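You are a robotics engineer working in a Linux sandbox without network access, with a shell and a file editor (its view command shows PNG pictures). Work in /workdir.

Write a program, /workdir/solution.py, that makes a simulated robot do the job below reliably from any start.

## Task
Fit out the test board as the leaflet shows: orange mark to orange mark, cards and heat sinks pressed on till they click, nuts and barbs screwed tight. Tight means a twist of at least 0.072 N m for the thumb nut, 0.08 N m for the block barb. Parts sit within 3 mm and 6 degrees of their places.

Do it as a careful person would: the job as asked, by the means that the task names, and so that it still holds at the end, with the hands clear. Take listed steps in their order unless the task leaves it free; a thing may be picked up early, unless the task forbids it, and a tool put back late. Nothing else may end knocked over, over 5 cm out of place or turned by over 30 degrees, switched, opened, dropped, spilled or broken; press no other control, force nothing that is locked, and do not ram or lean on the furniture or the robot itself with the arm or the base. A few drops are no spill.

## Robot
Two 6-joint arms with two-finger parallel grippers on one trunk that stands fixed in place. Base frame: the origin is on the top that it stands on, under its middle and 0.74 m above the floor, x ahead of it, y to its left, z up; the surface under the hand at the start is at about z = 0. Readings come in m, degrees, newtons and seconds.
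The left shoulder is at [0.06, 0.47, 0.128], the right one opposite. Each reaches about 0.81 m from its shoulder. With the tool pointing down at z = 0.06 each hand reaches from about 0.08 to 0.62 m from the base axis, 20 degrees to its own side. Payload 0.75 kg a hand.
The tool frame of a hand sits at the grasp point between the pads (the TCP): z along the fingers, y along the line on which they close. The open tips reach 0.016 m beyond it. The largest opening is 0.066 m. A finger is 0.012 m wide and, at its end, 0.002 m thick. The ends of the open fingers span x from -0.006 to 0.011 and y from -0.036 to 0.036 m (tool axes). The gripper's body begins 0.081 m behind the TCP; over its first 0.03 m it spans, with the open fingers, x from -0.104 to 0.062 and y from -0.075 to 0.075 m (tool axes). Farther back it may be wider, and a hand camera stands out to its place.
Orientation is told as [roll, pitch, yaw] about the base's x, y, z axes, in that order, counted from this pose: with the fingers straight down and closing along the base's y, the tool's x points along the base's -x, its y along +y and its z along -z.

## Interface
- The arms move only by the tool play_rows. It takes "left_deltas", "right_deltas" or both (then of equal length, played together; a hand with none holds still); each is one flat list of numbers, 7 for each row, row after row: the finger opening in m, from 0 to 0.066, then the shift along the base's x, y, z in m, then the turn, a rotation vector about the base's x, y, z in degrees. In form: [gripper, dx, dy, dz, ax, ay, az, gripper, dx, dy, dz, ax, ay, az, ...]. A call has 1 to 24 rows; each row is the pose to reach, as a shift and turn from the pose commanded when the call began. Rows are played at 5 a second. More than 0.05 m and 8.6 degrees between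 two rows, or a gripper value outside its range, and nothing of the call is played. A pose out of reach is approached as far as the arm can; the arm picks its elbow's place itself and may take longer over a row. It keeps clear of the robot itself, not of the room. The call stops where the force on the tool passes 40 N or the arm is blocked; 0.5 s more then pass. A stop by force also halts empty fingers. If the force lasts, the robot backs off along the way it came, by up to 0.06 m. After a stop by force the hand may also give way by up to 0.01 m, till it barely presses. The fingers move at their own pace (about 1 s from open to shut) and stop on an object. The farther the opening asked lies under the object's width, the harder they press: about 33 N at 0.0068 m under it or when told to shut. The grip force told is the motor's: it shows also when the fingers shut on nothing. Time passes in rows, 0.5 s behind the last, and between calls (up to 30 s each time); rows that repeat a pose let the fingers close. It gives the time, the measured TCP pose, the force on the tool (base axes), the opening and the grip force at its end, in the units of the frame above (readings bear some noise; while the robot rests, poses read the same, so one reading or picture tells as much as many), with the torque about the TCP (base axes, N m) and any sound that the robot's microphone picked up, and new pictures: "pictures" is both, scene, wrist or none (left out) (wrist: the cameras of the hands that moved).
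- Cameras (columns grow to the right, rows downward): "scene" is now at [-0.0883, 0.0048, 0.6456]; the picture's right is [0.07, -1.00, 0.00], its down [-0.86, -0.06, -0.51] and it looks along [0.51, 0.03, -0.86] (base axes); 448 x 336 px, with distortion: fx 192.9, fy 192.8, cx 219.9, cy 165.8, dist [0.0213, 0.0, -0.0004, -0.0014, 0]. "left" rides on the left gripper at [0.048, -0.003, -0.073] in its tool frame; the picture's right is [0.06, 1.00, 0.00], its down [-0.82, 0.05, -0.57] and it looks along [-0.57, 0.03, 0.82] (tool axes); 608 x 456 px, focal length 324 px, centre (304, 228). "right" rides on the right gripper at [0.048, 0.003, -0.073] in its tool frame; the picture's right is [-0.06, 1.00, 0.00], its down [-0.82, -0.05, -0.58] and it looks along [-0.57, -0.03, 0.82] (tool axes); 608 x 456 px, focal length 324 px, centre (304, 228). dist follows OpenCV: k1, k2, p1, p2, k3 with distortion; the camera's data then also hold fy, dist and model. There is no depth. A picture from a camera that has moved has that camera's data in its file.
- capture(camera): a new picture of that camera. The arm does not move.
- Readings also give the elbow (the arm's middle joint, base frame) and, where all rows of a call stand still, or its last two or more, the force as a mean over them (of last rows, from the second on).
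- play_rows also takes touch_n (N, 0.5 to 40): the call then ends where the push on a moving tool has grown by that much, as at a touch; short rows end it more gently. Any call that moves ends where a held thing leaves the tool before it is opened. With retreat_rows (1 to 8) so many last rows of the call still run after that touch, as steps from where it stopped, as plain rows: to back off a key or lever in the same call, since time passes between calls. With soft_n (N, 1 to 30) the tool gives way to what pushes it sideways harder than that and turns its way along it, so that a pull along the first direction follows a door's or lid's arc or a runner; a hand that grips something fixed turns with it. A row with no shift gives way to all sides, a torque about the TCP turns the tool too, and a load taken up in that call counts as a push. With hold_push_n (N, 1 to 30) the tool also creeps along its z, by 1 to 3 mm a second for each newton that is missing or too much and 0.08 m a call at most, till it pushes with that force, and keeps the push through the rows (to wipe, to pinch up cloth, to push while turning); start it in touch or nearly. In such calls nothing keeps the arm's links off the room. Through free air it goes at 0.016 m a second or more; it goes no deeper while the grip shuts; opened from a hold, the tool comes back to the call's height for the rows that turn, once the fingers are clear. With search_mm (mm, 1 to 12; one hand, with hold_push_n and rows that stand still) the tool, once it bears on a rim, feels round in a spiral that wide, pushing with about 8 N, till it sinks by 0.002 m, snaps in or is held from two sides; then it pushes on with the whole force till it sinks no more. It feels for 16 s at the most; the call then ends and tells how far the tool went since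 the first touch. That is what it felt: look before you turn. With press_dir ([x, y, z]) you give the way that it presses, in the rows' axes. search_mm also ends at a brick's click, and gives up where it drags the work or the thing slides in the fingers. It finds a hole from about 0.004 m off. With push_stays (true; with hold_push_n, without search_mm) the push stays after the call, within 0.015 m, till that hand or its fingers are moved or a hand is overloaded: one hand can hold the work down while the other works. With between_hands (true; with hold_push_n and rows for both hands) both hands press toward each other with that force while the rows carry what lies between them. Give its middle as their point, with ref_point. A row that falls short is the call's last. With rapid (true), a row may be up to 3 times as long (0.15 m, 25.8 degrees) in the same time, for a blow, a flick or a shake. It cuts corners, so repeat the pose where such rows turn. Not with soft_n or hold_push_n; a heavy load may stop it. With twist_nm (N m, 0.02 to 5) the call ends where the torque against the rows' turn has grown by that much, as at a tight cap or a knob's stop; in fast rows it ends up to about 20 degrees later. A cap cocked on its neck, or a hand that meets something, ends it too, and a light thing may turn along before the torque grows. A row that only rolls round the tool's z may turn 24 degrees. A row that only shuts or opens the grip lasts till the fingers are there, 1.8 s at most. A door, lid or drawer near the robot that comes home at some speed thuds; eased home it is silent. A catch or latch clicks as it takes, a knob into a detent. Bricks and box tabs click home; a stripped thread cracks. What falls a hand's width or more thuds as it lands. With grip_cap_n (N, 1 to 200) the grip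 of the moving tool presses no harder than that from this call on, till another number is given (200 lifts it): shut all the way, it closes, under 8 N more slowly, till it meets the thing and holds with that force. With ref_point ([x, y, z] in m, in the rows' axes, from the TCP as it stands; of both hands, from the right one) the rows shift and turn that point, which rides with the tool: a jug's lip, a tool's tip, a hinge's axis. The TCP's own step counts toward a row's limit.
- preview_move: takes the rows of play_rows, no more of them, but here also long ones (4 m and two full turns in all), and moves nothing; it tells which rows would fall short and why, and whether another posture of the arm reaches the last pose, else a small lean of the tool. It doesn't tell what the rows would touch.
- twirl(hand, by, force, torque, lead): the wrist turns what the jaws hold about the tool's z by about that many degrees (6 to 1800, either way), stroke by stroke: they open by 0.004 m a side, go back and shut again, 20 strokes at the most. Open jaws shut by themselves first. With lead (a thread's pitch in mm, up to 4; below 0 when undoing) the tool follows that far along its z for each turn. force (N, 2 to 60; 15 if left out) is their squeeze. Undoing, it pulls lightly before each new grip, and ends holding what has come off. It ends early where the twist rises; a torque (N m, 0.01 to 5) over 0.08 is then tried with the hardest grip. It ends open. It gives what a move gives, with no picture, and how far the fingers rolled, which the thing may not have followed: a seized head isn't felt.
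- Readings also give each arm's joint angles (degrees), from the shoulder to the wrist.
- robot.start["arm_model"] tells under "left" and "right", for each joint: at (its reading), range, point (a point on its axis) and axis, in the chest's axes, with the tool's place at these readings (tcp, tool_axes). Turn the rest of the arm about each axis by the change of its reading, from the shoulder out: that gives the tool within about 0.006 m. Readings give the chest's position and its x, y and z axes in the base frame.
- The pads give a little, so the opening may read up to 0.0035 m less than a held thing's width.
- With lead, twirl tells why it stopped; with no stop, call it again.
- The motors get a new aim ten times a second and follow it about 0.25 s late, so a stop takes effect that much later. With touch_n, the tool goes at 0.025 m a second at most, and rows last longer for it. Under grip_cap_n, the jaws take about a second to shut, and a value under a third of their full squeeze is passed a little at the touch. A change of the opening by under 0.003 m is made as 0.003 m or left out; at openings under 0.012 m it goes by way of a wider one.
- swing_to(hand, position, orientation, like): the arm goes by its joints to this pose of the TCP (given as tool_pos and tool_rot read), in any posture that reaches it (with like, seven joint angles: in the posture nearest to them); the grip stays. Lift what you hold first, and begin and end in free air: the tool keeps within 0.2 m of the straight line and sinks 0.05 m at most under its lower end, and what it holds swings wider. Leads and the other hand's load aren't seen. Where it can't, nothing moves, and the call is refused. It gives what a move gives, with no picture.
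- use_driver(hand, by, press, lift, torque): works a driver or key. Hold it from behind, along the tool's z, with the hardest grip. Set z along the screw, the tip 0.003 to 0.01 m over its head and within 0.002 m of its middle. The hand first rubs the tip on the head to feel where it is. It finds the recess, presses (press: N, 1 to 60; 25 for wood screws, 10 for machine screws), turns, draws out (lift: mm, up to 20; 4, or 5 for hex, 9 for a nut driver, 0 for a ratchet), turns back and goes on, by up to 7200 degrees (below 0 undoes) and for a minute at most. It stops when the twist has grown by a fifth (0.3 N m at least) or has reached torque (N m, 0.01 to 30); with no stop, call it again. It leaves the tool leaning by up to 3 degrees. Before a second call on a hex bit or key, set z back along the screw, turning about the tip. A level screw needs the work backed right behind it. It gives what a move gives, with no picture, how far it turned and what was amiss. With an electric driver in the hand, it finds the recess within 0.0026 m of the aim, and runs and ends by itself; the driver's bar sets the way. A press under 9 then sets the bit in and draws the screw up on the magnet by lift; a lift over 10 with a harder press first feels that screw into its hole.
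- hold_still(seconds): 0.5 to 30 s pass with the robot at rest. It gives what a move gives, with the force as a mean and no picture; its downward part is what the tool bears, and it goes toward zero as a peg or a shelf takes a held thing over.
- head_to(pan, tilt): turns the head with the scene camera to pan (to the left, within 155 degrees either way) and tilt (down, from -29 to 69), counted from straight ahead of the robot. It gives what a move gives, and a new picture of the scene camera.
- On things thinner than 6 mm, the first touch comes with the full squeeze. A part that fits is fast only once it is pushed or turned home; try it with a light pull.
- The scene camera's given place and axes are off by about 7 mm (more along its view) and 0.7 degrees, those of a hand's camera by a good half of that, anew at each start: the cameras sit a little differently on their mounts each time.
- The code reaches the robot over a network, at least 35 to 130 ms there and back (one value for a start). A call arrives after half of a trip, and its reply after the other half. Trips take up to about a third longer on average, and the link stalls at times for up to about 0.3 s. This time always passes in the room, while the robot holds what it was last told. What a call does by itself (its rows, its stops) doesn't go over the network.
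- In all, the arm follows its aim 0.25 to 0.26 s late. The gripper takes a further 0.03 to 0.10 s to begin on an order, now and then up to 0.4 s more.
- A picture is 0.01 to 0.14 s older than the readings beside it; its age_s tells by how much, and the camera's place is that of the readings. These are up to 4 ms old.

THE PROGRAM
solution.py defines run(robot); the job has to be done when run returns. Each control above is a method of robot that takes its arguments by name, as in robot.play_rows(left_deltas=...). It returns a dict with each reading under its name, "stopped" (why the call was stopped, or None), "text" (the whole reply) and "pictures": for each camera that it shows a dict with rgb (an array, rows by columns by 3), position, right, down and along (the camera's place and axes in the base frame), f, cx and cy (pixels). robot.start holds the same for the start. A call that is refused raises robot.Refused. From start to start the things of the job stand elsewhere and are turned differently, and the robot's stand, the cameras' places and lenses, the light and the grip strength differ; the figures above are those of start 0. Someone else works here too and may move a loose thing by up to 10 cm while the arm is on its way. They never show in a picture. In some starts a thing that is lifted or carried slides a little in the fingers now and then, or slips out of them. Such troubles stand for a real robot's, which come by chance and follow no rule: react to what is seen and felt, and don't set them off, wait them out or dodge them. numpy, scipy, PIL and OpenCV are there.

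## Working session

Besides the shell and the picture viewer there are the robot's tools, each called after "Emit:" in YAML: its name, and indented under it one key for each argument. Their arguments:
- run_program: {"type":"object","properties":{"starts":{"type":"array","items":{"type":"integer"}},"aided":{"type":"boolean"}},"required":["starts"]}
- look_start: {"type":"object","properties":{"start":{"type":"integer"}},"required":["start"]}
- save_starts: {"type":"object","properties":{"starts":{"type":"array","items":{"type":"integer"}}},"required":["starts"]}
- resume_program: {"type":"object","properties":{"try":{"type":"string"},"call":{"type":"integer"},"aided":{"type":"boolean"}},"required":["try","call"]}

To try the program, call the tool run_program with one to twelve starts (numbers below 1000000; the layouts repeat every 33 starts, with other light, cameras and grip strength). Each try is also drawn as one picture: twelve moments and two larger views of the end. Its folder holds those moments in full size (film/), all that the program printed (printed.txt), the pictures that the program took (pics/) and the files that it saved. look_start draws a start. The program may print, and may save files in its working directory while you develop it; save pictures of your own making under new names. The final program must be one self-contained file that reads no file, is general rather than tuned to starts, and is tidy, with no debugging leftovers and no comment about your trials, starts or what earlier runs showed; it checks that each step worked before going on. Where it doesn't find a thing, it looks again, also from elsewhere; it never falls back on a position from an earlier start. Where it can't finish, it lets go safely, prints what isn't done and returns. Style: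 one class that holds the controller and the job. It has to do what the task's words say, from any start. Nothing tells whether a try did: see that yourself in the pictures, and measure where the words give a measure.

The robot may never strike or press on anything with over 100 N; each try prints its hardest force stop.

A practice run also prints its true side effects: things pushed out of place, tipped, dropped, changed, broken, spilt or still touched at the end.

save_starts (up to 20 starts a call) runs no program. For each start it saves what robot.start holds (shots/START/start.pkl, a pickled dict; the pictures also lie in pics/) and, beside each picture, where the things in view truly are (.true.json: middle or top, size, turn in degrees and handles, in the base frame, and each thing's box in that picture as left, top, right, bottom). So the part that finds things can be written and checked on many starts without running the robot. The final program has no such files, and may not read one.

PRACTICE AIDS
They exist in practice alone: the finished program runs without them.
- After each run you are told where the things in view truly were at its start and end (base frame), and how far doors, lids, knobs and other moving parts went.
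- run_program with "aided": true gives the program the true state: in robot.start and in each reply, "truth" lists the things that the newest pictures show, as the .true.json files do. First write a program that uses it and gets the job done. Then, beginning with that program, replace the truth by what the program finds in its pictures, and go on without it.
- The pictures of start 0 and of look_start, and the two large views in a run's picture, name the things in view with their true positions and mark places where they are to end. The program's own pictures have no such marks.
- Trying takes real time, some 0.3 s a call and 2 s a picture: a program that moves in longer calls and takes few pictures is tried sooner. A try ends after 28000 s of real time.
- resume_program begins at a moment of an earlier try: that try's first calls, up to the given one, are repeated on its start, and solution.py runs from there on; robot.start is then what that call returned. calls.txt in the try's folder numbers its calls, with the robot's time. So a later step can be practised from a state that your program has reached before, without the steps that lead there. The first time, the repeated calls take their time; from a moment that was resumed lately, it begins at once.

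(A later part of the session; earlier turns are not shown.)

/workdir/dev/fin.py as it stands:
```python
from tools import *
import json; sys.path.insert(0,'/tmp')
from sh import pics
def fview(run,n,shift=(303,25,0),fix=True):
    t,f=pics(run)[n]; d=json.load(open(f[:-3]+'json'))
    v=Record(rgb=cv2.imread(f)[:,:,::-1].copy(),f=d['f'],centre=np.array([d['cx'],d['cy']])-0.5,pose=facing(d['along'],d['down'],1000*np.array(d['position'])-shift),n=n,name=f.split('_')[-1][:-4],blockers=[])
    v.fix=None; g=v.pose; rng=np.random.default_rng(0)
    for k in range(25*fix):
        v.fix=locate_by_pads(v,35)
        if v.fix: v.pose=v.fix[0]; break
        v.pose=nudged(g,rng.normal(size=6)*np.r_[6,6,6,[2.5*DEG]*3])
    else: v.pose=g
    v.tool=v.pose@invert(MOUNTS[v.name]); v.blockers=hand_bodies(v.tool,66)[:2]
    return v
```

```bash
cd /workdir; sed -n 2400,2740p solution.py
```

```text
            self.feel(arm, pose, sunk)
            height = self.height_over(arm, pose)
            if kind.lodged + 1 < height < sunk:
                self.slide(arm, frame(-np.r_[gap(self.held_pose(arm), pose)[:2] / 2, height - kind.lodged + 3]) @ self.tool(arm),
                           speed=3, rest=2, touches=True)
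            if self.clicked and kind.way == 'press':
                return
            if kind.folds and kind.entry > 4:
                self.check_grip(arm, witness)
            height = max(self.height_over(arm, pose), proud_of(kind, self.held_pose(arm), pose) - 0.025 * kind.radius)
            bar = min(sunk + 0.5 * attempt, kind.lodged + np.clip(0.55 * depth, 1.5, 4)) + 3.5 * (not depth)
            if height < bar and self.off_line(arm, pose) < 3 + 0.02 * kind.radius:
                return
            self.lift_off(arm, pose)
            witness = witness or self.call_witness(arm)
            self.check_grip(arm, witness)
        raise Setback(f'the {kind.name} does not go in')

    def lift_off(self, arm, pose):
        self.slide(arm, raised(self.tool(arm), arm.load.kind.entry + 9 - self.height_over(arm, pose)), speed=4, rest=2)

    def bearing(self, arm, force):
        """The joints' aims at which the tool bears down on what it touches with about that force."""
        return arm.q - force * jacobian(arm.q)[2] / STIFFNESS

    def press(self, arm, limit):
        """Bears down harder and harder, till a click is heard or the force has reached the limit. Tells whether it clicked."""
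        lowest = self.tool(arm)[2, 3] - 11
        for force in np.arange(8, 70, 4):
            if self.clicked or arm.force[2] > limit or self.halt or self.tool(arm)[2, 3] < lowest:
                break
            self.play(arm, [self.bearing(arm, force)] * 2, touches=True)
        self.relax(arm)
        return self.clicked

    def press_on_top(self, arm, part, axes):
        """Presses a lodged part home with the shut fingertips, with the tool's axes as given."""
        spot = carry(part.pose, np.array([np.r_[part.kind.foot[:2] / 2, part.kind.half[2]]]))[0]
        tool = frame(spot, axes) @ frame((-PAD_MIDDLE, 0, -TIP))
        self.set_fingers(arm, 0)
        self.travel(arm, joints_for(arm, raised(tool, 25)))
        self.slide(arm, raised(tool, 6), speed=8, rest=2)
        self.look(arm)
        self.settle(arm, raised(tool, 5), frame(TIP * Z), np.r_[0.7, 0.7, 2, [3 * DEG] * 3])
        self.slide(arm, raised(tool, -3), speed=3, rest=2, touches=True)
        self.press(arm, 25 if len(part.kind.homes) else 34)
        self.slide(arm, raised(self.tool(arm), STAND_OFF), speed=10, rest=2)

    def roll(self, arm, goal, pace, push=0, **options):
        """Turns the last joint to the goal at that pace (degrees a row). Tells whether it got there."""
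        rows = np.tile(self.bearing(arm, push), (int(abs(goal - arm.q[5]) / (pace * DEG)) + 1, 1))
        rows[:, 5] = np.linspace(arm.q[5], goal, len(rows) + 1)[1:]
        return self.play(arm, rows, touches=push > 0, **options)

    def regrip(self, arm, pose, squeeze):
        """Opens the fingers, rolls the hand back and shuts it again on a round part that stands at the pose.

        Tells whether it has got hold of it."""
        def centre(leeway):
            tool = facing(-Z, self.tool(arm)[:3, 1], (pose @ arm.grasp.tool)[:3, 3])
            with contextlib.suppress(Setback):
                self.settle(arm, tool, frame(10 * Z), leeway * np.r_[1.3, 1.3, 1.6, 2 * DEG, 2 * DEG, 10 * DEG])

        self.play(arm, [arm.q], arm.grasp.width + 8)
        centre(1.5)
        self.roll(arm, -STROKE, 22)
        centre(1)
        self.shut(arm, squeeze)
        return self.holds(arm)

    def screw(self, arm, pose, height):
        """Screws the part down from that height, lightly and stroke by stroke, then firmly and slowly.

        Tells whether it is tight."""
        kind, lowest = arm.load.kind, height - 1.5 * arm.load.kind.pitch
        self.shut(arm, 12)
        while height > -3.5 * kind.pitch and self.holds(arm):
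            start = arm.q[5]
            free = self.roll(arm, STROKE, 22, 3 * (height > lowest), twist_nm=0.06)
            height -= kind.pitch * max(arm.q[5] - start, 1) / (2 * np.pi)
            if not free and self.regrip(arm, raised(pose, max(height, 0)), 200):
                free = self.roll(arm, arm.q[5] + 70 * DEG, 3, twist_nm=1.6 * kind.torque)
                if not free and 'torque grew' in self.halt and self.holds(arm):
                    return True
            self.regrip(arm, raised(pose, max(height, 0)), 12)
        return False

    def screw_on(self, arm, part, grasp, pose, height):
        """Takes hold of a part that stands at that height over its seat, and screws it further. Tells whether it is tight."""
        tool = raised(pose, height) @ grasp.tool
        self.set_fingers(arm, grasp.width + 8)
        self.travel(arm, joints_for(arm, backed(tool, STAND_OFF)), rest=2)
        self.look(arm)
        self.slide(arm, backed(tool, 0.8 * STAND_OFF), backed(tool, 4), tool, speed=8, rest=2)
        arm.load, arm.grasp, arm.grip = part, grasp, invert(grasp.tool)
        tight = self.regrip(arm, raised(pose, height), 12) and self.screw(arm, pose, height)
        self.let_go(arm)
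        return tight

    def height_seen(self, arm, part, pose, expected):
        """How far new pictures show the part standing over the pose; None if they don't show it there.

        Of fits that are about as good, the one nearest to the expected height counts."""
        kind, part.pose = part.kind, raised(pose, expected)
        for _ in range(2):
            sights = self.sights_of(part, self.look_closely(part, [arm, self.other(arm)]))
            fits = [fit_edges(sights, raised(pose, height), doubt_of((1, 1, 2), 3 if kind.folds else 1))
                    for height in np.arange(0, min(kind.entry, 7) + 1, 2)]
            seen, _, share = max(fits, key=lambda fit: fit[2] - 0.012 * abs(gap(fit[0], part.pose)[2]))
            part.pose = seen if share > 0.3 else part.pose
            if share > 0.3 and length(gap(seen, pose)[:2]) < 2.5:
                return proud_of(kind, seen, pose)
        return None

    def lies_home(self, arm, part, pose):
        height = self.height_seen(arm, part, pose, 0)
        return height is not None and height < min(0.6 * part.kind.entry, 2.5)

    def lay_home(self, arm, pose):
        """Lets go of the lodged part. Tells whether the pictures show it home."""
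        part = arm.load
        self.let_go(arm)
        return self.lies_home(arm, part, pose)

    def press_home(self, arm, pose):
        """Presses the lodged part on. Tells whether it has clicked.

        One that stands on edge in a slot is rather drawn out and tried anew than pressed by its top, which tilts it."""
        part, axes = arm.load, self.tool(arm)[:3, :3]
        if not self.press(arm, 26) and len(part.kind.homes) and part.failures < 5:
            self.lift_off(arm, pose)
            return False
        self.let_go(arm)
        for _ in range(3):
            if self.clicked or self.height_seen(arm, part, pose, part.kind.lodged) is None:
                break
            self.press_on_top(arm, part, axes)
        part.pose = pose if self.clicked else part.pose
        return self.clicked

    def see_tight(self, arm, part, grasp, pose, tight):
        """Screws a part that the hand has let go of further, till it is tight and does not stand proud. Tells whether it is."""
        for tries_left in range(3, -1, -1):
            height = self.height_seen(arm, part, pose, 0 if tight else part.kind.lodged)
            if height is None or not tries_left or tight and height < 2:
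                return tight
            tight = self.screw_on(arm, part, grasp, pose, max(height, 0))

    def screw_home(self, arm, pose):
        """Screws the lodged part on. Tells whether it is tight."""
        part, grasp = arm.load, arm.grasp
        tight = self.screw(arm, pose, part.kind.lodged)
        self.let_go(arm)
        return self.see_tight(arm, part, grasp, pose, tight)

    def fit(self, arm, seat, pose):
        """Fits the held part at that seat, and notes it as seated once the click, the twist or the pictures say so."""
        part, kind, self.sought = arm.load, arm.load.kind, pose @ invert(arm.grip)
        self.travel(arm, joints_for(arm, raised(self.sought, kind.entry + 25)), rest=2)
        self.insert(arm, pose)
        if not {'lay': self.lay_home, 'press': self.press_home, 'screw': self.screw_home}[kind.way](arm, pose):
            raise Setback(f'the {kind.name} is not home')
        part.seat = seat

    def fit_in_place(self, part):
        """Finishes with a part that has been left standing on a seat, if it is laid or screwed there. Tells whether it did."""
        kind, seat = part.kind, self.perch(part.kind, part.pose)
        if seat is None or kind.way == 'press':
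            return False
        poses = kind.seats[seat] @ spins_of(kind)
        costs = np.where(kind.fits, self.grasp_costs(part, raised(poses, 1), kind.entry + 25), np.inf)
        side, spin, number = np.unravel_index(np.argmin(costs), costs.shape)
        if kind.way == 'lay':
            done = self.lies_home(self.arms[side], part, poses[np.argmin(length(gap(part.pose, poses)[:, 3:]))])
        else:
            done = np.isfinite(costs.min()) and self.see_tight(self.arms[side], part, kind.grasps[number], poses[spin], False)
        part.seat = seat if done else None
        return done

    def stands_true(self, part):
        """Whether new pictures show a part that has been fitted on edge upright and home in its slot. Looks twice if not."""
        kind, seat = part.kind, part.kind.seats[part.seat]
        crest = frame(kind.foot * (1, 1, -1))
        for _ in range(2):
            sights = self.sights_of(part, self.look_closely(part, self.nearest_arms(seat[:3, 3])))
            fits = [fit_edges(sights, pose, doubt_of(0.5, 1 + 3 * np.abs(seat[:3, :3] @ kind.long))) for pose in stances(kind, seat)]
            seen, _, share = max(fits, key=lambda fit: fit[2] - 0.005 * length(gap(fit[0], seat)[:3]))
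            lean = length(gap(seen @ crest, seat @ crest)[:2]) / (2 * kind.half[2])
            if not sights or share > 0.2 and lean < 4.2 * DEG and length(gap(seen, seat)[:3]) < 2.8:
                return True
        part.pose = seen
        return False

    # -------------------------------------------------------------------------- the order of work

    def start_up(self):
        """Finds the board, the arms' errors, the leaflet and the parts."""
        self.find_board()
        views = []
        for arm in self.nearest_arms(np.zeros(2)):
            self.furnish(75, 30)
            views += self.calibrate(arm)
        views = [self.place_view(view) for view in views]
        self.find_leaflet(views)
        self.take_stock(views, TABLE, True)

    def advance(self, part, aside=False):
        """Takes a part to its seat, or to a stop on the table. Tells whether there was a way to take it.

        A part that has twice failed to go in from one grip is gripped anew first."""
        anew = self.holder(part) is not None and part.failures % 2 == 0
        if not self.holder(part):
            self.look_before_taking(part, aside)
            if not aside and self.fit_in_place(part):
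                return True
        plan = self.plan(part, anew, aside) if self.holder(part) else self.pick_up(part, aside)
        for step in range(5 if plan else 0):
            if self.holder(part):
                self.move_on(self.holder(part), plan, not (aside or anew and step == 0))
        return plan is not None

    def on_board(self, part):
        points = carry(part.pose, part.kind.outline)
        return touching(points * (1, 1, 0) + 10 * Z, -2, [(PCB, UPRIGHT)]).any()

    def next_part(self, kind):
        """The part to deal with next: one in hand, one in trouble, one that lies on the board, or the handiest."""
        def rank(part):
            ease = self.choose_grasp(part, self.plan(part, False))[0] if part.kind is kind else 0
            return not self.holder(part), part.failures % 4 == 0, not self.on_board(part), ease

        return min((part for part in self.loose_parts()
                    if part.kind is kind or self.holder(part) or self.on_board(part) and part.failures < 3),
                   key=rank, default=None)

    def make_room(self, part):
        """Sets the nearest loose neighbour of a part aside; failing that, pushes the part itself into the open."""
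        own = cKDTree(carry(part.pose, part.kind.outline))
        gaps = [(own.query(carry(other.pose, other.kind.outline))[0].min(), other)
                for other in self.loose_parts() if other is not part and not at_home(other.kind, other.pose[None])[0]]
        for distance, other in sorted(gaps, key=lambda entry: entry[0]):
            if distance < 70 and self.advance(other, True):
                return
        self.shove(part)

    def recover(self, arm):
        """After a setback: notes a part that has been lost, and gets the hand clear of what is around it."""
        self.relax(arm)
        if arm.load is not None:
            self.make_do(arm)
        if arm.load is not None and not self.holds(arm):
            part, pose, arm.load = arm.load, self.held_pose(arm), None
            part.pose = dropped(part.kind, pose[None], self.ground(part))[0]
        if not self.is_free(arm, arm.q[None], 2, alone=arm.load is not None)[0]:
            tool = self.tool(arm)
            goal = backed(tool, STAND_OFF) if arm.load is None else raised(tool, 30)
            self.follow(arm, self.straight_way(arm, tool, goal), 8, rest=2)

    def goes_through(self, step, *arguments):
        """Does a step. If that ends in a setback, recovers and looks where a lost part has got to. Tells whether it didn't."""
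        self.sought = None
        try:
            step(*arguments)
            return True
        except FAULTS as fault:
            self.report(f'Setback: {fault}.')
        self.mishaps += [self.sought] * (self.sought is not None)
        loads = [arm.load for arm in self.arms if arm.load is not None]
        for arm in self.arms:
            with contextlib.suppress(*FAULTS):
                self.recover(arm)
        for part in loads:
            if not self.holder(part):
                with contextlib.suppress(*FAULTS):
                    self.find_again(part, self.nearest_arms(part.pose[:3, 3]))
        return False

    def deal_with(self, part, kind):
        """Takes a part of that kind onward and any other out of the way, or makes room for doing so."""
        if not self.advance(part, part.kind is not kind):
            self.make_room(part)

    def restock(self, needed):
        """Searches for parts that have gone missing since the last search, and for one of the needed kind if none is at hand."""
        at_hand = any(part.kind is needed for part in self.loose_parts())
        for kind in KINDS * (len(self.free_arms()) == 2):
            if self.missing(kind) > self.written_off.get(kind.name, 0) * (at_hand or kind is not needed):
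                self.goes_through(self.search, kind)
            self.written_off[kind.name] = self.missing(kind)

    def add(self, kind):
        """Fits one more part of that kind."""
        wanted, self.mishaps = len(self.free_seats(kind)) - 1, []
        for _ in range(16):
            self.restock(kind)
            part = self.next_part(kind)
            if part is None:
                raise Setback(f'a {kind.name} is not to be found')
            part.failures += not self.goes_through(self.deal_with, part, kind)
            if len(self.free_seats(kind)) == wanted:
                return
        raise Setback(f'the {kind.name} does not get fitted')

    def complete(self, kinds):
        """Fits all parts of those kinds in their order. Then looks at those on edge, and fits anew any that stands askew."""
        for inspections_left in (3, 2, 1, 0):
            for kind in kinds:
                while self.free_seats(kind):
                    self.add(kind)
                    self.report(f'Fitted: {kind.name}.')
            on_edge = [part for part in self.parts if part.seat is not None and len(part.kind.homes) and inspections_left]
            askew = [part for part in on_edge if not self.stands_true(part)]
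            for part in askew:
                self.report(f'Askew: {part.kind.name}.')
                part.seat = None
            if not askew:
                return

    def stand_down(self):
        """Puts down what the hands still hold, and takes them clear of the board."""
        for arm in self.arms * 3:
            if arm.load is not None:
                self.goes_through(self.advance, arm.load, True)
        for arm in self.arms:
            self.goes_through(self.park, arm)

    def run(self):
        try:
            self.start_up()
            self.complete(KINDS[:-1])
            self.complete(KINDS)
        except FAULTS as fault:
            left = ', '.join(f'{len(self.free_seats(kind))} x {kind.name}' for kind in KINDS if self.free_seats(kind))
            self.report(f'Stopped: {fault}. Not done: {left}.')
        if self.fixed is not None:
            self.stand_down()


def run(robot):
    Job(robot).run()
```

Emit:
run_program:
  starts: [240,241,248,249,251,252]

```text
start 240: the program ran to its end; ended at 2472 s after 1568 calls; force stops 0; side effects: none; picture: runs/037_start240/film.png
truly, at the start (base frame, m): processor middle [0.273, -0.235, 0.011], turned 5.0 degrees; water block middle [0.39, -0.275, 0.014], turned -84.0 degrees; mounting spring middle [0.35, -0.189, 0.009], turned 50.0 degrees; mounting spring middle [0.326, -0.154, 0.014], turned 64.0 degrees; mounting spring middle [0.506, -0.302, 0.009], turned -147.0 degrees; mounting spring middle [0.1, -0.221, 0.009], turned 16.0 degrees; narrow heat sink middle [0.07, 0.312, 0.007], turned -176.0 degrees; long heat sink middle [0.285, 0.404, 0.007], turned 105.0 degrees; square heat sink middle [0.21, 0.417, 0.008], turned -102.0 degrees; thumb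 nut middle [0.221, -0.341, 0.012], turned -70.0 degrees; thumb nut middle [0.024, -0.287, 0.008], turned 76.0 degrees; thumb nut middle [0.128, -0.125, 0.008], turned -94.0 degrees; thumb nut middle [0.422, -0.08, 0.008], turned -33.0 degrees; block barb middle [0.445, -0.366, 0.01], turned -26.0 degrees; block barb middle [0.26, -0.315, 0.014], turned 175.0 degrees; memory stick middle [0.245, 0.258, 0.022], turned -90.0 degrees
truly, at the end (base frame, m): water block middle [0.254, -0.024, 0.036], turned 90.0 degrees; mounting spring middle [0.297, 0.015, 0.038], turned 10.0 degrees; mounting spring middle [0.209, -0.065, 0.038], turned 10.0 degrees; narrow heat sink middle [0.185, -0.025, 0.027], turned -90.0 degrees; long heat sink middle [0.345, 0.02, 0.023], turned 90.0 degrees; square heat sink middle [0.345, -0.073, 0.024], turned -90.0 degrees; thumb nut middle [0.209, -0.065, 0.055], turned 6.0 degrees; thumb nut middle [0.209, 0.015, 0.055], turned 16.0 degrees; thumb nut middle [0.297, 0.015, 0.055], turned -33.0 degrees; block barb middle [0.254, -0.046, 0.06], turned -157.0 degrees; block barb middle [0.254, -0.002, 0.06], turned 108.0 degrees; memory stick middle [0.253, 0.077, 0.035], turned -90.0 degrees; memory stick middle [0.253, -0.127, 0.035], turned -90.0 degrees; memory stick middle [0.253, 0.053, 0.035], turned -90.0 degrees; memory stick middle [0.253, -0.103, 0.035], turned -90.0 degrees; graphics card middle [0.379, -0.015, 0.049], turned -90.0 degrees
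   246 s  Fitted: processor.
   257 s  Setback: the long heat sink is not where it was.
   320 s  Fitted: long heat sink.
   413 s  Fitted: square heat sink.
   597 s  Setback: the narrow heat sink has shifted in the fingers.
   605 s  Setback: the narrow heat sink has shifted in the fingers.
   696 s  Fitted: narrow heat sink.
   745 s  Fitted: water block.
   793 s  Fitted: mounting spring.
   846 s  Fitted: mounting spring.
   888 s  Fitted: mounting spring.
   972 s  Fitted: mounting spring.
  1164 s  Fitted: thumb nut.
  1338 s  Fitted: thumb nut.
  1529 s  Fitted: thumb nut.
  1715 s  Fitted: thumb nut.
  1873 s  Fitted: block barb.
  2008 s  Fitted: block barb.
  2062 s  Fitted: memory stick.
  2118 s  Fitted: memory stick.
  2215 s  Fitted: memory stick.
  2304 s  Fitted: memory stick.
  2417 s  Fitted: graphics card.

start 241: the program ran to its end; ended at 2664 s after 1649 calls; force stops 0; side effects: none; picture: runs/037_start241/film.png
truly, at the start (base frame, m): processor middle [0.242, -0.125, 0.016], turned -1.0 degrees; water block middle [0.445, -0.131, 0.014], turned 30.0 degrees; mounting spring middle [0.294, -0.266, 0.013], turned -17.0 degrees; mounting spring middle [0.179, -0.177, 0.009], turned -104.0 degrees; mounting spring middle [0.378, -0.239, 0.006], turned 80.0 degrees; mounting spring middle [0.081, -0.11, 0.009], turned 132.0 degrees; narrow heat sink middle [0.091, 0.084, 0.007], turned -89.0 degrees; long heat sink middle [0.296, 0.553, 0.007], turned 40.0 degrees; square heat sink middle [0.515, 0.362, 0.008], turned -132.0 degrees; thumb nut middle [0.161, 0.004, 0.008], turned 54.0 degrees; thumb nut middle [0.478, 0.203, 0.008], turned 122.0 degrees; thumb nut middle [0.318, -0.194, 0.012], turned 56.0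 degrees; thumb nut middle [0.13, -0.18, 0.008], turned 154.0 degrees; block barb middle [0.144, 0.079, 0.01], turned -150.0 degrees; block barb middle [0.103, -0.003, 0.01], turned -22.0 degrees; memory stick middle [0.295, 0.358, 0.022], turned -90.0 degrees
truly, at the end (base frame, m): water block middle [0.303, 0.075, 0.036], turned 90.0 degrees; mounting spring middle [0.258, 0.035, 0.038], turned -144.0 degrees; mounting spring middle [0.347, 0.036, 0.038], turned 174.0 degrees; mounting spring middle [0.259, 0.115, 0.038], turned -16.0 degrees; mounting spring middle [0.347, 0.115, 0.038], turned -164.0 degrees; narrow heat sink middle [0.235, 0.075, 0.027], turned -90.0 degrees; long heat sink middle [0.395, 0.12, 0.023], turned -90.0 degrees; square heat sink middle [0.395, 0.027, 0.024], turned -90.0 degrees; thumb nut middle [0.259, 0.115, 0.055], turned 108.0 degrees; thumb nut middle [0.347, 0.035, 0.055], turned -34.0 degrees; thumb nut middle [0.259, 0.035, 0.055], turned 126.0 degrees; thumb nut middle [0.347, 0.115, 0.055], turned -108.0 degrees; block barb middle [0.303, 0.053, 0.06], turned -117.0 degrees; block barb middle [0.303, 0.097, 0.06], turned -73.0 degrees; memory stick middle [0.303, -0.027, 0.035], turned -90.0 degrees; memory stick middle [0.303, 0.177, 0.035], turned -90.0 degrees
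   277 s  Setback: the processor is not home.
   343 s  Fitted: processor.
   388 s  Fitted: long heat sink.
   441 s  Fitted: square heat sink.
   585 s  Fitted: narrow heat sink.
   639 s  Fitted: water block.
   696 s  Fitted: mounting spring.
   740 s  Fitted: mounting spring.
   846 s  Fitted: mounting spring.
   949 s  Fitted: mounting spring.
  1138 s  Fitted: thumb nut.
  1362 s  Fitted: thumb nut.
  1605 s  Fitted: thumb nut.
  1858 s  Fitted: thumb nut.
  2059 s  Fitted: block barb.
  2212 s  Fitted: block barb.
  2267 s  Fitted: memory stick.
  2329 s  Fitted: memory stick.
  2389 s  Fitted: memory stick.
  2447 s  Fitted: memory stick.
  2616 s  Fitted: graphics card.

start 248: the program ran to its end; ended at 2127 s after 1357 calls; force stops 0; side effects: none; picture: runs/037_start248/film.png
truly, at the start (base frame, m): processor middle [0.253, -0.229, 0.011], turned -17.0 degrees; water block middle [0.533, -0.29, 0.014], turned 152.0 degrees; mounting spring middle [0.092, -0.304, 0.009], turned -96.0 degrees; mounting spring middle [0.419, -0.214, 0.009], turned -24.0 degrees; mounting spring middle [0.329, -0.247, 0.013], turned -52.0 degrees; narrow heat sink middle [0.189, 0.384, 0.007], turned 25.0 degrees; long heat sink middle [0.093, 0.149, 0.007], turned 62.0 degrees; square heat sink middle [0.165, 0.163, 0.008], turned -69.0 degrees; thumb nut middle [0.236, -0.106, 0.013], turned 171.0 degrees; thumb nut middle [0.326, -0.32, 0.012], turned -161.0 degrees; thumb nut middle [0.431, -0.117, 0.008], turned -104.0 degrees; thumb nut middle [0.135, -0.084, 0.008], turned -16.0 degrees; block barb middle [0.307, -0.167, 0.014], turned -165.0 degrees; block barb middle [0.367, -0.132, 0.014], turned -90.0 degrees; memory stick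 middle [0.295, 0.308, 0.022], turned -90.0 degrees; memory stick middle [0.295, 0.276, 0.022], turned -90.0 degrees
truly, at the end (base frame, m): water block middle [0.304, 0.025, 0.036], turned -90.0 degrees; mounting spring middle [0.259, 0.066, 0.038], turned 98.0 degrees; mounting spring middle [0.347, 0.064, 0.038], turned 23.0 degrees; mounting spring middle [0.347, -0.014, 0.038], turned -20.0 degrees; mounting spring middle [0.259, -0.015, 0.038], turned 58.0 degrees; narrow heat sink middle [0.235, 0.025, 0.027], turned -90.0 degrees; long heat sink middle [0.395, 0.07, 0.023], turned 90.0 degrees; square heat sink middle [0.395, -0.023, 0.024], turned 90.0 degrees; thumb nut middle [0.259, 0.065, 0.055], turned -132.0 degrees; thumb nut middle [0.259, -0.015, 0.055], turned 10.0 degrees; thumb nut middle [0.347, -0.015, 0.055], turned -18.0 degrees; thumb nut middle [0.347, 0.065, 0.055], turned 18.0 degrees; block barb middle [0.304, 0.047, 0.06], turned -24.0 degrees; block barb middle [0.304, 0.003, 0.06], turned -24.0 degrees; memory stick middle [0.303, -0.077, 0.035], turned -90.0 degrees; memory stick middle [0.303, 0.126, 0.035], turned -90.0 degrees
   237 s  Fitted: processor.
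   284 s  Fitted: long heat sink.
   331 s  Fitted: square heat sink.
   418 s  Fitted: narrow heat sink.
   466 s  Fitted: water block.
   512 s  Fitted: mounting spring.
   557 s  Fitted: mounting spring.
   606 s  Fitted: mounting spring.
   659 s  Fitted: mounting spring.
   872 s  Fitted: thumb nut.
  1027 s  Fitted: thumb nut.
  1202 s  Fitted: thumb nut.
  1469 s  Fitted: thumb nut.
  1578 s  Fitted: block barb.
  1747 s  Fitted: block barb.
  1804 s  Fitted: memory stick.
  1858 s  Fitted: memory stick.
  1908 s  Fitted: memory stick.
  1961 s  Fitted: memory stick.
  2084 s  Fitted: graphics card.

start 249: the program ran to its end; ended at 2685 s after 1662 calls; force stops 0; side effects: none; picture: runs/037_start249/film.png
truly, at the start (base frame, m): processor middle [0.317, -0.145, 0.01], turned -8.0 degrees; water block middle [0.417, -0.149, 0.014], turned 172.0 degrees; mounting spring middle [0.391, -0.069, 0.009], turned 3.0 degrees; narrow heat sink middle [0.33, 0.562, 0.007], turned 115.0 degrees; long heat sink middle [0.622, 0.356, 0.007], turned 133.0 degrees; square heat sink middle [0.038, 0.19, 0.008], turned -22.0 degrees; thumb nut middle [0.155, 0.074, 0.008], turned 23.0 degrees; thumb nut middle [0.16, 0.006, 0.008], turned -49.0 degrees; thumb nut middle [0.48, -0.304, 0.008], turned 51.0 degrees; thumb nut middle [0.183, -0.049, 0.008], turned -62.0 degrees; block barb middle [0.138, -0.04, 0.01], turned -175.0 degrees; block barb middle [0.083, -0.188, 0.01], turned -27.0 degrees; memory stick middle [0.295, 0.358, 0.022], turned -90.0 degrees; memory stick middle [0.295, 0.326, 0.022], turned -90.0 degrees; memory stick middle [0.295, 0.294, 0.022], turned 90.0 degrees; memory stick middle [0.295, 0.262, 0.022],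 turned -90.0 degrees
truly, at the end (base frame, m): water block middle [0.304, 0.076, 0.036], turned -90.0 degrees; mounting spring middle [0.347, 0.116, 0.038], turned -52.0 degrees; mounting spring middle [0.259, 0.116, 0.038], turned -8.0 degrees; mounting spring middle [0.347, 0.035, 0.038], turned -105.0 degrees; narrow heat sink middle [0.235, 0.075, 0.027], turned -90.0 degrees; long heat sink middle [0.395, 0.12, 0.023], turned -90.0 degrees; square heat sink middle [0.395, 0.027, 0.024], turned -90.0 degrees; thumb nut middle [0.259, 0.115, 0.055], turned 158.0 degrees; thumb nut middle [0.347, 0.035, 0.055], turned -90.0 degrees; thumb nut middle [0.259, 0.035, 0.055], turned 167.0 degrees; thumb nut middle [0.347, 0.115, 0.055], turned -120.0 degrees; block barb middle [0.304, 0.054, 0.06], turned 50.0 degrees; block barb middle [0.304, 0.098, 0.06], turned -138.0 degrees; memory stick middle [0.303, 0.177, 0.035], turned -90.0 degrees; memory stick middle [0.303, 0.153, 0.036], turned -90.0 degrees; memory stick middle [0.303, -0.026, 0.035], turned -90.0 degrees
   246 s  Fitted: processor.
   303 s  Fitted: long heat sink.
   395 s  Fitted: square heat sink.
   412 s  Setback: the fingers do not get around the narrow heat sink.
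   545 s  Fitted: narrow heat sink.
   597 s  Fitted: water block.
   645 s  Fitted: mounting spring.
   696 s  Fitted: mounting spring.
   757 s  Fitted: mounting spring.
   812 s  Fitted: mounting spring.
  1004 s  Fitted: thumb nut.
  1204 s  Fitted: thumb nut.
  1436 s  Fitted: thumb nut.
  1662 s  Fitted: thumb nut.
  1807 s  Fitted: block barb.
  1993 s  Fitted: block barb.
  2044 s  Fitted: memory stick.
  2100 s  Fitted: memory stick.
  2156 s  Fitted: memory stick.
  2214 s  Fitted: memory stick.
  2312 s  Setback: the graphics card is not home.
  2353 s  Setback: the graphics card is not home.
  2435 s  Setback: the fingers missed the graphics card.
  2462 s  Setback: the graphics card is not where it was.
  2505 s  Setback: the graphics card is not where it was.
  2533 s  Setback: the fingers missed the graphics card.
  2636 s  Fitted: graphics card.

start 251: the program ran to its end; ended at 2269 s after 1450 calls; force stops 0; side effects: none; picture: runs/037_start251/film.png
truly, at the start (base frame, m): processor middle [0.244, -0.208, 0.013], turned 3.0 degrees; water block middle [0.495, -0.258, 0.014], turned -91.0 degrees; mounting spring middle [0.078, 0.034, 0.009], turned 64.0 degrees; mounting spring middle [0.292, -0.222, 0.013], turned -61.0 degrees; mounting spring middle [0.164, -0.286, 0.009], turned -177.0 degrees; mounting spring middle [0.454, -0.142, 0.009], turned 28.0 degrees; narrow heat sink middle [0.221, 0.44, 0.007], turned 67.0 degrees; long heat sink middle [0.096, 0.309, 0.007], turned 11.0 degrees; square heat sink middle [0.313, 0.433, 0.008], turned 51.0 degrees; thumb nut middle [0.166, -0.009, 0.008], turned -46.0 degrees; thumb nut middle [0.082, -0.163, 0.008], turned 91.0 degrees; thumb nut middle [0.317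, -0.137, 0.008], turned 93.0 degrees; thumb nut middle [0.201, -0.138, 0.008], turned 78.0 degrees; block barb middle [0.086, -0.071, 0.01], turned 167.0 degrees; block barb middle [0.404, -0.17, 0.01], turned 64.0 degrees; memory stick middle [0.295, 0.308, 0.022], turned -90.0 degrees
truly, at the end (base frame, m): water block middle [0.304, 0.026, 0.036], turned 90.0 degrees; mounting spring middle [0.347, 0.065, 0.038], turned -112.0 degrees; mounting spring middle [0.259, 0.064, 0.038], turned 95.0 degrees; narrow heat sink middle [0.235, 0.025, 0.027], turned -90.0 degrees; long heat sink middle [0.395, 0.07, 0.023], turned -90.0 degrees; square heat sink middle [0.395, -0.023, 0.024], turned -90.0 degrees; thumb nut middle [0.347, 0.065, 0.055], turned 129.0 degrees; thumb nut middle [0.259, 0.065, 0.055], turned -42.0 degrees; thumb nut middle [0.347, -0.015, 0.055], turned -41.0 degrees; thumb nut middle [0.259, -0.015, 0.055], turned -136.0 degrees; block barb middle [0.304, 0.048, 0.06], turned -23.0 degrees; block barb middle [0.304, 0.004, 0.06], turned 126.0 degrees; memory stick middle [0.303, -0.077, 0.035], turned -90.0 degrees; memory stick middle [0.303, 0.127, 0.035], turned -90.0 degrees; memory stick middle [0.303, 0.103, 0.035], turned -90.0 degrees; memory stick middle [0.303, -0.053, 0.035], turned -90.0 degrees
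   219 s  Setback: the fingers missed the graphics card.
   312 s  Fitted: processor.
   402 s  Fitted: long heat sink.
   453 s  Fitted: square heat sink.
   533 s  Fitted: narrow heat sink.
   585 s  Fitted: water block.
   630 s  Fitted: mounting spring.
   680 s  Fitted: mounting spring.
   733 s  Fitted: mounting spring.
   828 s  Fitted: mounting spring.
  1001 s  Fitted: thumb nut.
  1183 s  Fitted: thumb nut.
  1368 s  Fitted: thumb nut.
  1593 s  Fitted: thumb nut.
  1730 s  Fitted: block barb.
  1903 s  Fitted: block barb.
  1954 s  Fitted: memory stick.
  2010 s  Fitted: memory stick.
  2065 s  Fitted: memory stick.
  2120 s  Fitted: memory stick.
  2228 s  Fitted: graphics card.

start 252: the program ran to its end; ended at 2105 s after 1335 calls; force stops 0; side effects: none; picture: runs/037_start252/film.png
truly, at the start (base frame, m): processor middle [0.32, -0.206, 0.011], turned 6.0 degrees; water block middle [0.465, -0.265, 0.014], turned -103.0 degrees; mounting spring middle [0.498, 0.059, 0.009], turned 66.0 degrees; mounting spring middle [0.382, -0.104, 0.014], turned -77.0 degrees; narrow heat sink middle [0.398, 0.51, 0.007], turned -48.0 degrees; long heat sink middle [0.503, 0.337, 0.007], turned 79.0 degrees; square heat sink middle [0.101, 0.168, 0.008], turned 91.0 degrees; thumb nut middle [0.132, -0.27, 0.008], turned -47.0 degrees; thumb nut middle [0.13, 0.04, 0.008], turned 149.0 degrees; thumb nut middle [0.369, -0.139, 0.008], turned -93.0 degrees; thumb nut middle [0.26, -0.265, 0.012], turned 15.0 degrees; block barb middle [0.148, -0.013, 0.01], turned -159.0 degrees; block barb middle [0.422, -0.17, 0.01], turned -72.0 degrees; memory stick middle [0.295, 0.308, 0.022], turned -90.0 degrees; memory stick middle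 [0.295, 0.276, 0.022], turned -90.0 degrees; memory stick middle [0.295, 0.244, 0.022], turned 90.0 degrees
truly, at the end (base frame, m): water block middle [0.303, 0.025, 0.036], turned -91.0 degrees; mounting spring middle [0.347, 0.065, 0.038], turned 60.0 degrees; mounting spring middle [0.259, 0.065, 0.038], turned -38.0 degrees; narrow heat sink middle [0.235, 0.025, 0.027], turned -90.0 degrees; long heat sink middle [0.395, 0.07, 0.023], turned -90.0 degrees; square heat sink middle [0.395, -0.023, 0.024], turned 90.0 degrees; thumb nut middle [0.259, 0.065, 0.055], turned 118.0 degrees; thumb nut middle [0.347, 0.065, 0.055], turned 60.0 degrees; thumb nut middle [0.259, -0.015, 0.055], turned 2.0 degrees; thumb nut middle [0.347, -0.015, 0.055], turned 30.0 degrees; block barb middle [0.303, 0.003, 0.06], turned -145.0 degrees; block barb middle [0.303, 0.047, 0.06], turned 178.0 degrees; memory stick middle [0.303, 0.103, 0.035], turned -90.0 degrees; memory stick middle [0.303, 0.127, 0.035], turned -90.0 degrees; memory stick middle [0.303, -0.053, 0.035], turned -90.0 degrees; memory stick middle [0.303, -0.077, 0.035], turned -90.0 degrees
   246 s  Fitted: processor.
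   299 s  Fitted: long heat sink.
   380 s  Fitted: square heat sink.
   463 s  Fitted: narrow heat sink.
   510 s  Fitted: water block.
   563 s  Fitted: mounting spring.
   612 s  Fitted: mounting spring.
   663 s  Fitted: mounting spring.
   715 s  Fitted: mounting spring.
   884 s  Fitted: thumb nut.
  1074 s  Fitted: thumb nut.
  1247 s  Fitted: thumb nut.
  1478 s  Fitted: thumb nut.
  1625 s  Fitted: block barb.
  1769 s  Fitted: block barb.
  1819 s  Fitted: memory stick.
  1872 s  Fitted: memory stick.
  1928 s  Fitted: memory stick.
  1986 s  Fitted: memory stick.
  2063 s  Fitted: graphics card.
```

```bash
cd /workdir/dev; cat e23.py; echo -----; cat e24.py; echo ----; cat /tmp/sh.py
```

```text
from fin import *
import multiprocessing as mp
SH={231:(303,25),237:(303,25),239:(253,75),242:(303,25),244:(303,25),246:(303,25),247:(303,25),250:(303,25),254:(303,225),256:(303,125)}
def one(s):
    run='035_start%d'%s; ns=sorted(pics(run))[-10:]; V=[fview(run,n,(*SH[s],0)) for n in ns]; V=[v for v in V if v.fix]; out=['start %d: %d of 10 last pictures fixed'%(s,len(V))]
    allp=[(k.model,T) for k in KINDS for T in k.seats]
    for kind in KINDS[8:]:
        for seat in kind.seats:
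            crest=frame(kind.foot*(1,1,-1)); oth=[(m,T) for m,T in allp if length(T[:3,3]-seat[:3,3])>1]
            W=sorted(V,key=lambda v:length(project(v,seat[None,:3,3])[0][0]-(304,150)))[:4]
            S=[(kind.model,v,v.blockers+oth+[(BOARD,UPRIGHT)]) for v in W]
            fits=[fit_edges(S,p,doubt_of(0.7,1+3*np.abs(seat[:3,:3]@kind.long))) for p in stances(kind,seat)]
            seen,_,share=max(fits,key=lambda f:f[2]-0.005*length(gap(f[0],seat)[:3])); g=gap(seen,seat)
            out.append('   %-14s y%5d off %s lean %.1f share %.2f mark %.1f'%(kind.name,seat[1,3],g[:3].round(1),length(gap(seen@crest,seat@crest)[:2])/2/kind.half[2]/DEG,share,mark_evidence(S,seen) if kind is MEMORY else 0))
    best=max(V,key=lambda v:-length(project(v,np.array([[30.,0,30]]))[0][0]-(304,170)))
    return '\n'.join(out),crop(best,[],(35,0,30),135,400)
if __name__=='__main__':
    with mp.Pool(2) as P: R=P.map(one,SH)
    for (t,im),s in zip(R,SH): print(t); cv2.putText(im,str(s),(50,14),0,0.55,(0,255,255),2)
    sheet([r[1] for r in R],4)
-----
from fin import *
from e23 import SH
import re
ims=[]
for s in SH:
    run='035_start%d'%s; t=float(re.search(r'(\d+) s  Fitted: processor',open(f'/workdir/runs/{run}/printed.txt').read()).group(1))
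    ns=[n for n,(tt,f) in sorted(pics(run).items()) if tt<=t+0.6][-2:]; V=[fview(run,n,(*SH[s],0)) for n in ns]; k=KINDS[0]
    seen,_,share=fit_edges([(k.model,v,v.blockers) for v in V],k.seats[0],doubt_of(1,3)); g=gap(seen,k.seats[0]); print(s,g[:3].round(1),(g[3:]/DEG).round(1),'%.2f'%share)
    im=crop(V[-1],[],(0,0,20),50,300); cv2.putText(im,str(s),(50,14),0,0.55,(0,255,255),2); ims.append(im)
sheet(ims,5,'b')
----
import sys,glob,cv2,numpy as np,os
def pics(d):
    d='/workdir/runs/'+d
    calls=[(int(l.split()[0]),float(l.split()[1])) for l in open(d+'/calls.txt') if l.split()[3] in('capture','head_to')]
    fs=sorted([f for f in glob.glob(d+'/pics/*.png') if not os.path.basename(f).startswith('000')],key=lambda f:int(os.path.basename(f).split('_')[0]))
    assert len(fs)==len(calls),(len(fs),len(calls))
    return {n:(t,f) for (n,t),f in zip(calls,fs)}
if __name__=='__main__':
    P=pics(sys.argv[1]); w=int(sys.argv[2]); cols=int(sys.argv[3]); ims=[]
    for n in sys.argv[4:]:
        if int(n) not in P: print('no',n); continue
        t,f=P[int(n)]
        im=cv2.imread(f); im=cv2.resize(im,(w,w*3//4),interpolation=cv2.INTER_AREA); cv2.putText(im,'%s %ds %s'%(n,t,f.split('_')[-1][:-4]),(4,16),0,0.55,(0,255,255),2); ims.append(im)
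    while len(ims)%cols: ims.append(0*ims[0])
    cv2.imwrite('/workdir/v/a.png',np.vstack([np.hstack(ims[i:i+cols]) for i in range(0,len(ims),cols)]))
```

View /workdir/runs/037_start249/film.png

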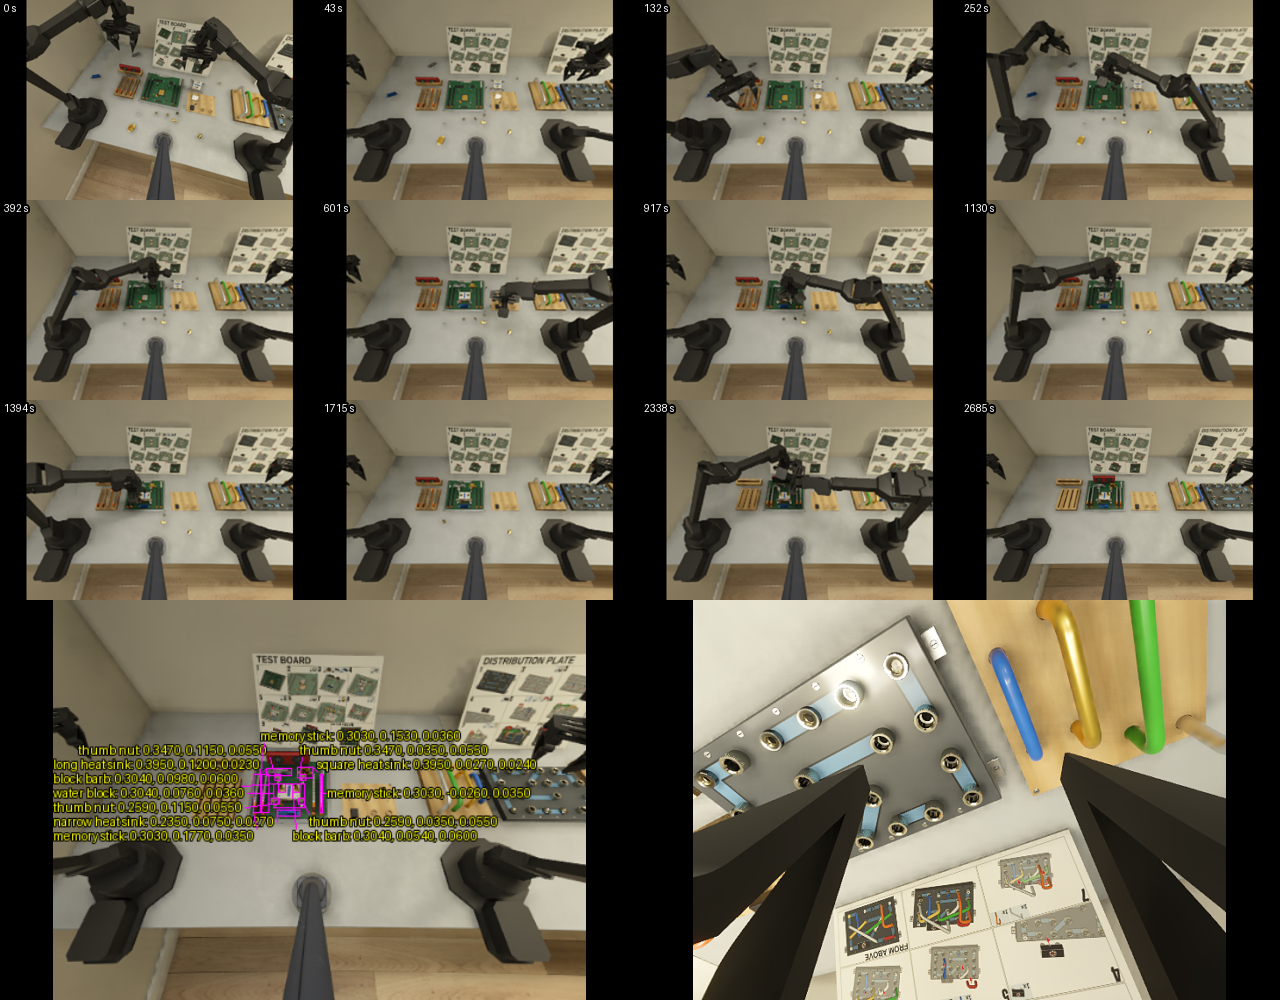

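```bash
cd /workdir/dev; sed -e "s/^SH=.*/SH={240:(253,-25),241:(303,75),248:(303,25),249:(303,75),251:(303,25),252:(303,25)}/" -e "s/035_start/037_start/" -e "s/for r in R\],4)/for r in R],3)/" e23.py > e26.py; sed -e "s/from e23/from e26/" -e "s/035_start/037_start/" -e "s/ims,5/ims,3/" e24.py > e27.py; time ./py e26.py; ./py e27.py
```

```text
start 240: 10 of 10 last pictures fixed
   memory stick   y   78 off [ 0.3 -0.4 -0.4] lean 1.4 share 0.67 mark 1.9
   memory stick   y  -78 off [ 0.1 -0.6 -0.4] lean 1.4 share 0.69 mark 1.9
   memory stick   y  102 off [ 0.3 -0.3 -0.4] lean 1.4 share 0.70 mark 1.9
   memory stick   y -102 off [ 0.1  0.1 -0.1] lean 0.5 share 0.67 mark 1.9
   graphics card  y   10 off [ 0.2 -0.1  1. ] lean 0.4 share 0.44 mark 0.0
start 241: 10 of 10 last pictures fixed
   memory stick   y   78 off [ 0.4 -0.5  0.4] lean 2.1 share 0.68 mark 1.8
   memory stick   y  -78 off [ 0.4 -0.9  0.2] lean 2.4 share 0.71 mark 1.8
   memory stick   y  102 off [ 0.3 -0.2  0.1] lean 1.3 share 0.67 mark 1.9
   memory stick   y -102 off [ 0.4 -0.4  0.3] lean 1.3 share 0.71 mark 1.8
   graphics card  y   10 off [0.1 0.  1.5] lean 0.6 share 0.49 mark 0.0
start 248: 9 of 10 last pictures fixed
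   memory stick   y   78 off [ 0.3 -0.2 -0.4] lean 1.2 share 0.62 mark 1.9
   memory stick   y  -78 off [ 0.2  1.2 -0.5] lean 4.0 share 0.68 mark 1.9
   memory stick   y  102 off [ 0.1 -0.7 -0.9] lean 2.3 share 0.63 mark 1.9
   memory stick   y -102 off [ 0.2 -0.  -0.7] lean 0.5 share 0.69 mark 1.8
   graphics card  y   10 off [0.2 0.1 1.1] lean 0.3 share 0.51 mark 0.0
start 249: 10 of 10 last pictures fixed
   memory stick   y   78 off [ 0.5 -0.4  0.8] lean 1.7 share 0.64 mark 1.7
   memory stick   y  -78 off [ 0.3 -0.4 -0.2] lean 1.4 share 0.65 mark 1.7
   memory stick   y  102 off [ 0.3 -0.4 -0.1] lean 1.6 share 0.69 mark 1.6
   memory stick   y -102 off [ 0.4  0.5 -0.2] lean 1.4 share 0.66 mark 1.8
   graphics card  y   10 off [0.4 0.2 1.2] lean 0.2 share 0.45 mark 0.0
start 251: 10 of 10 last pictures fixed
   memory stick   y   78 off [ 0.4 -0.   0.3] lean 0.7 share 0.65 mark 1.7
   memory stick   y  -78 off [ 0.2 -0.3 -0.5] lean 1.2 share 0.67 mark 1.6
   memory stick   y  102 off [ 0.4 -0.2  0.3] lean 1.2 share 0.71 mark 1.7
   memory stick   y -102 off [ 0.2 -0.  -0.5] lean 0.7 share 0.67 mark 1.7
   graphics card  y   10 off [ 0.4 -0.3  1.1] lean 0.2 share 0.54 mark 0.0
start 252: 9 of 10 last pictures fixed
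   memory stick   y   78 off [ 0.5 -0.1  0.6] lean 1.0 share 0.69 mark 1.8
   memory stick   y  -78 off [ 0.3 -0.3  0.1] lean 1.1 share 0.71 mark 1.8
   memory stick   y  102 off [ 0.4 -0.3  0.3] lean 1.3 share 0.72 mark 1.8
   memory stick   y -102 off [ 0.2 -0.3  0.5] lean 0.7 share 0.68 mark 1.9
   graphics card  y   10 off [0.5 0.1 0.6] lean 0.0 share 0.55 mark 0.0
240 [0.1 0.1 0. ] [ 0.1 -0.3  0.1] 0.74
241 [-0.3 -0.4 -0. ] [0.2 0.4 0.1] 0.60
248 [-0.3 -0.2  0.2] [-0.1 -0.1  0. ] 0.63
249 [-0.2  0.1 -0.1] [ 0.5 -0.5 -0.4] 0.56
251 [0.1 0.2 0. ] [ 0.1  0.2 -0. ] 0.71
252 [0.2 0.2 0.2] [-0.1  0.1  0.1] 0.71
real	0m21.864s
user	0m36.938s
sys	0m0.325s
```

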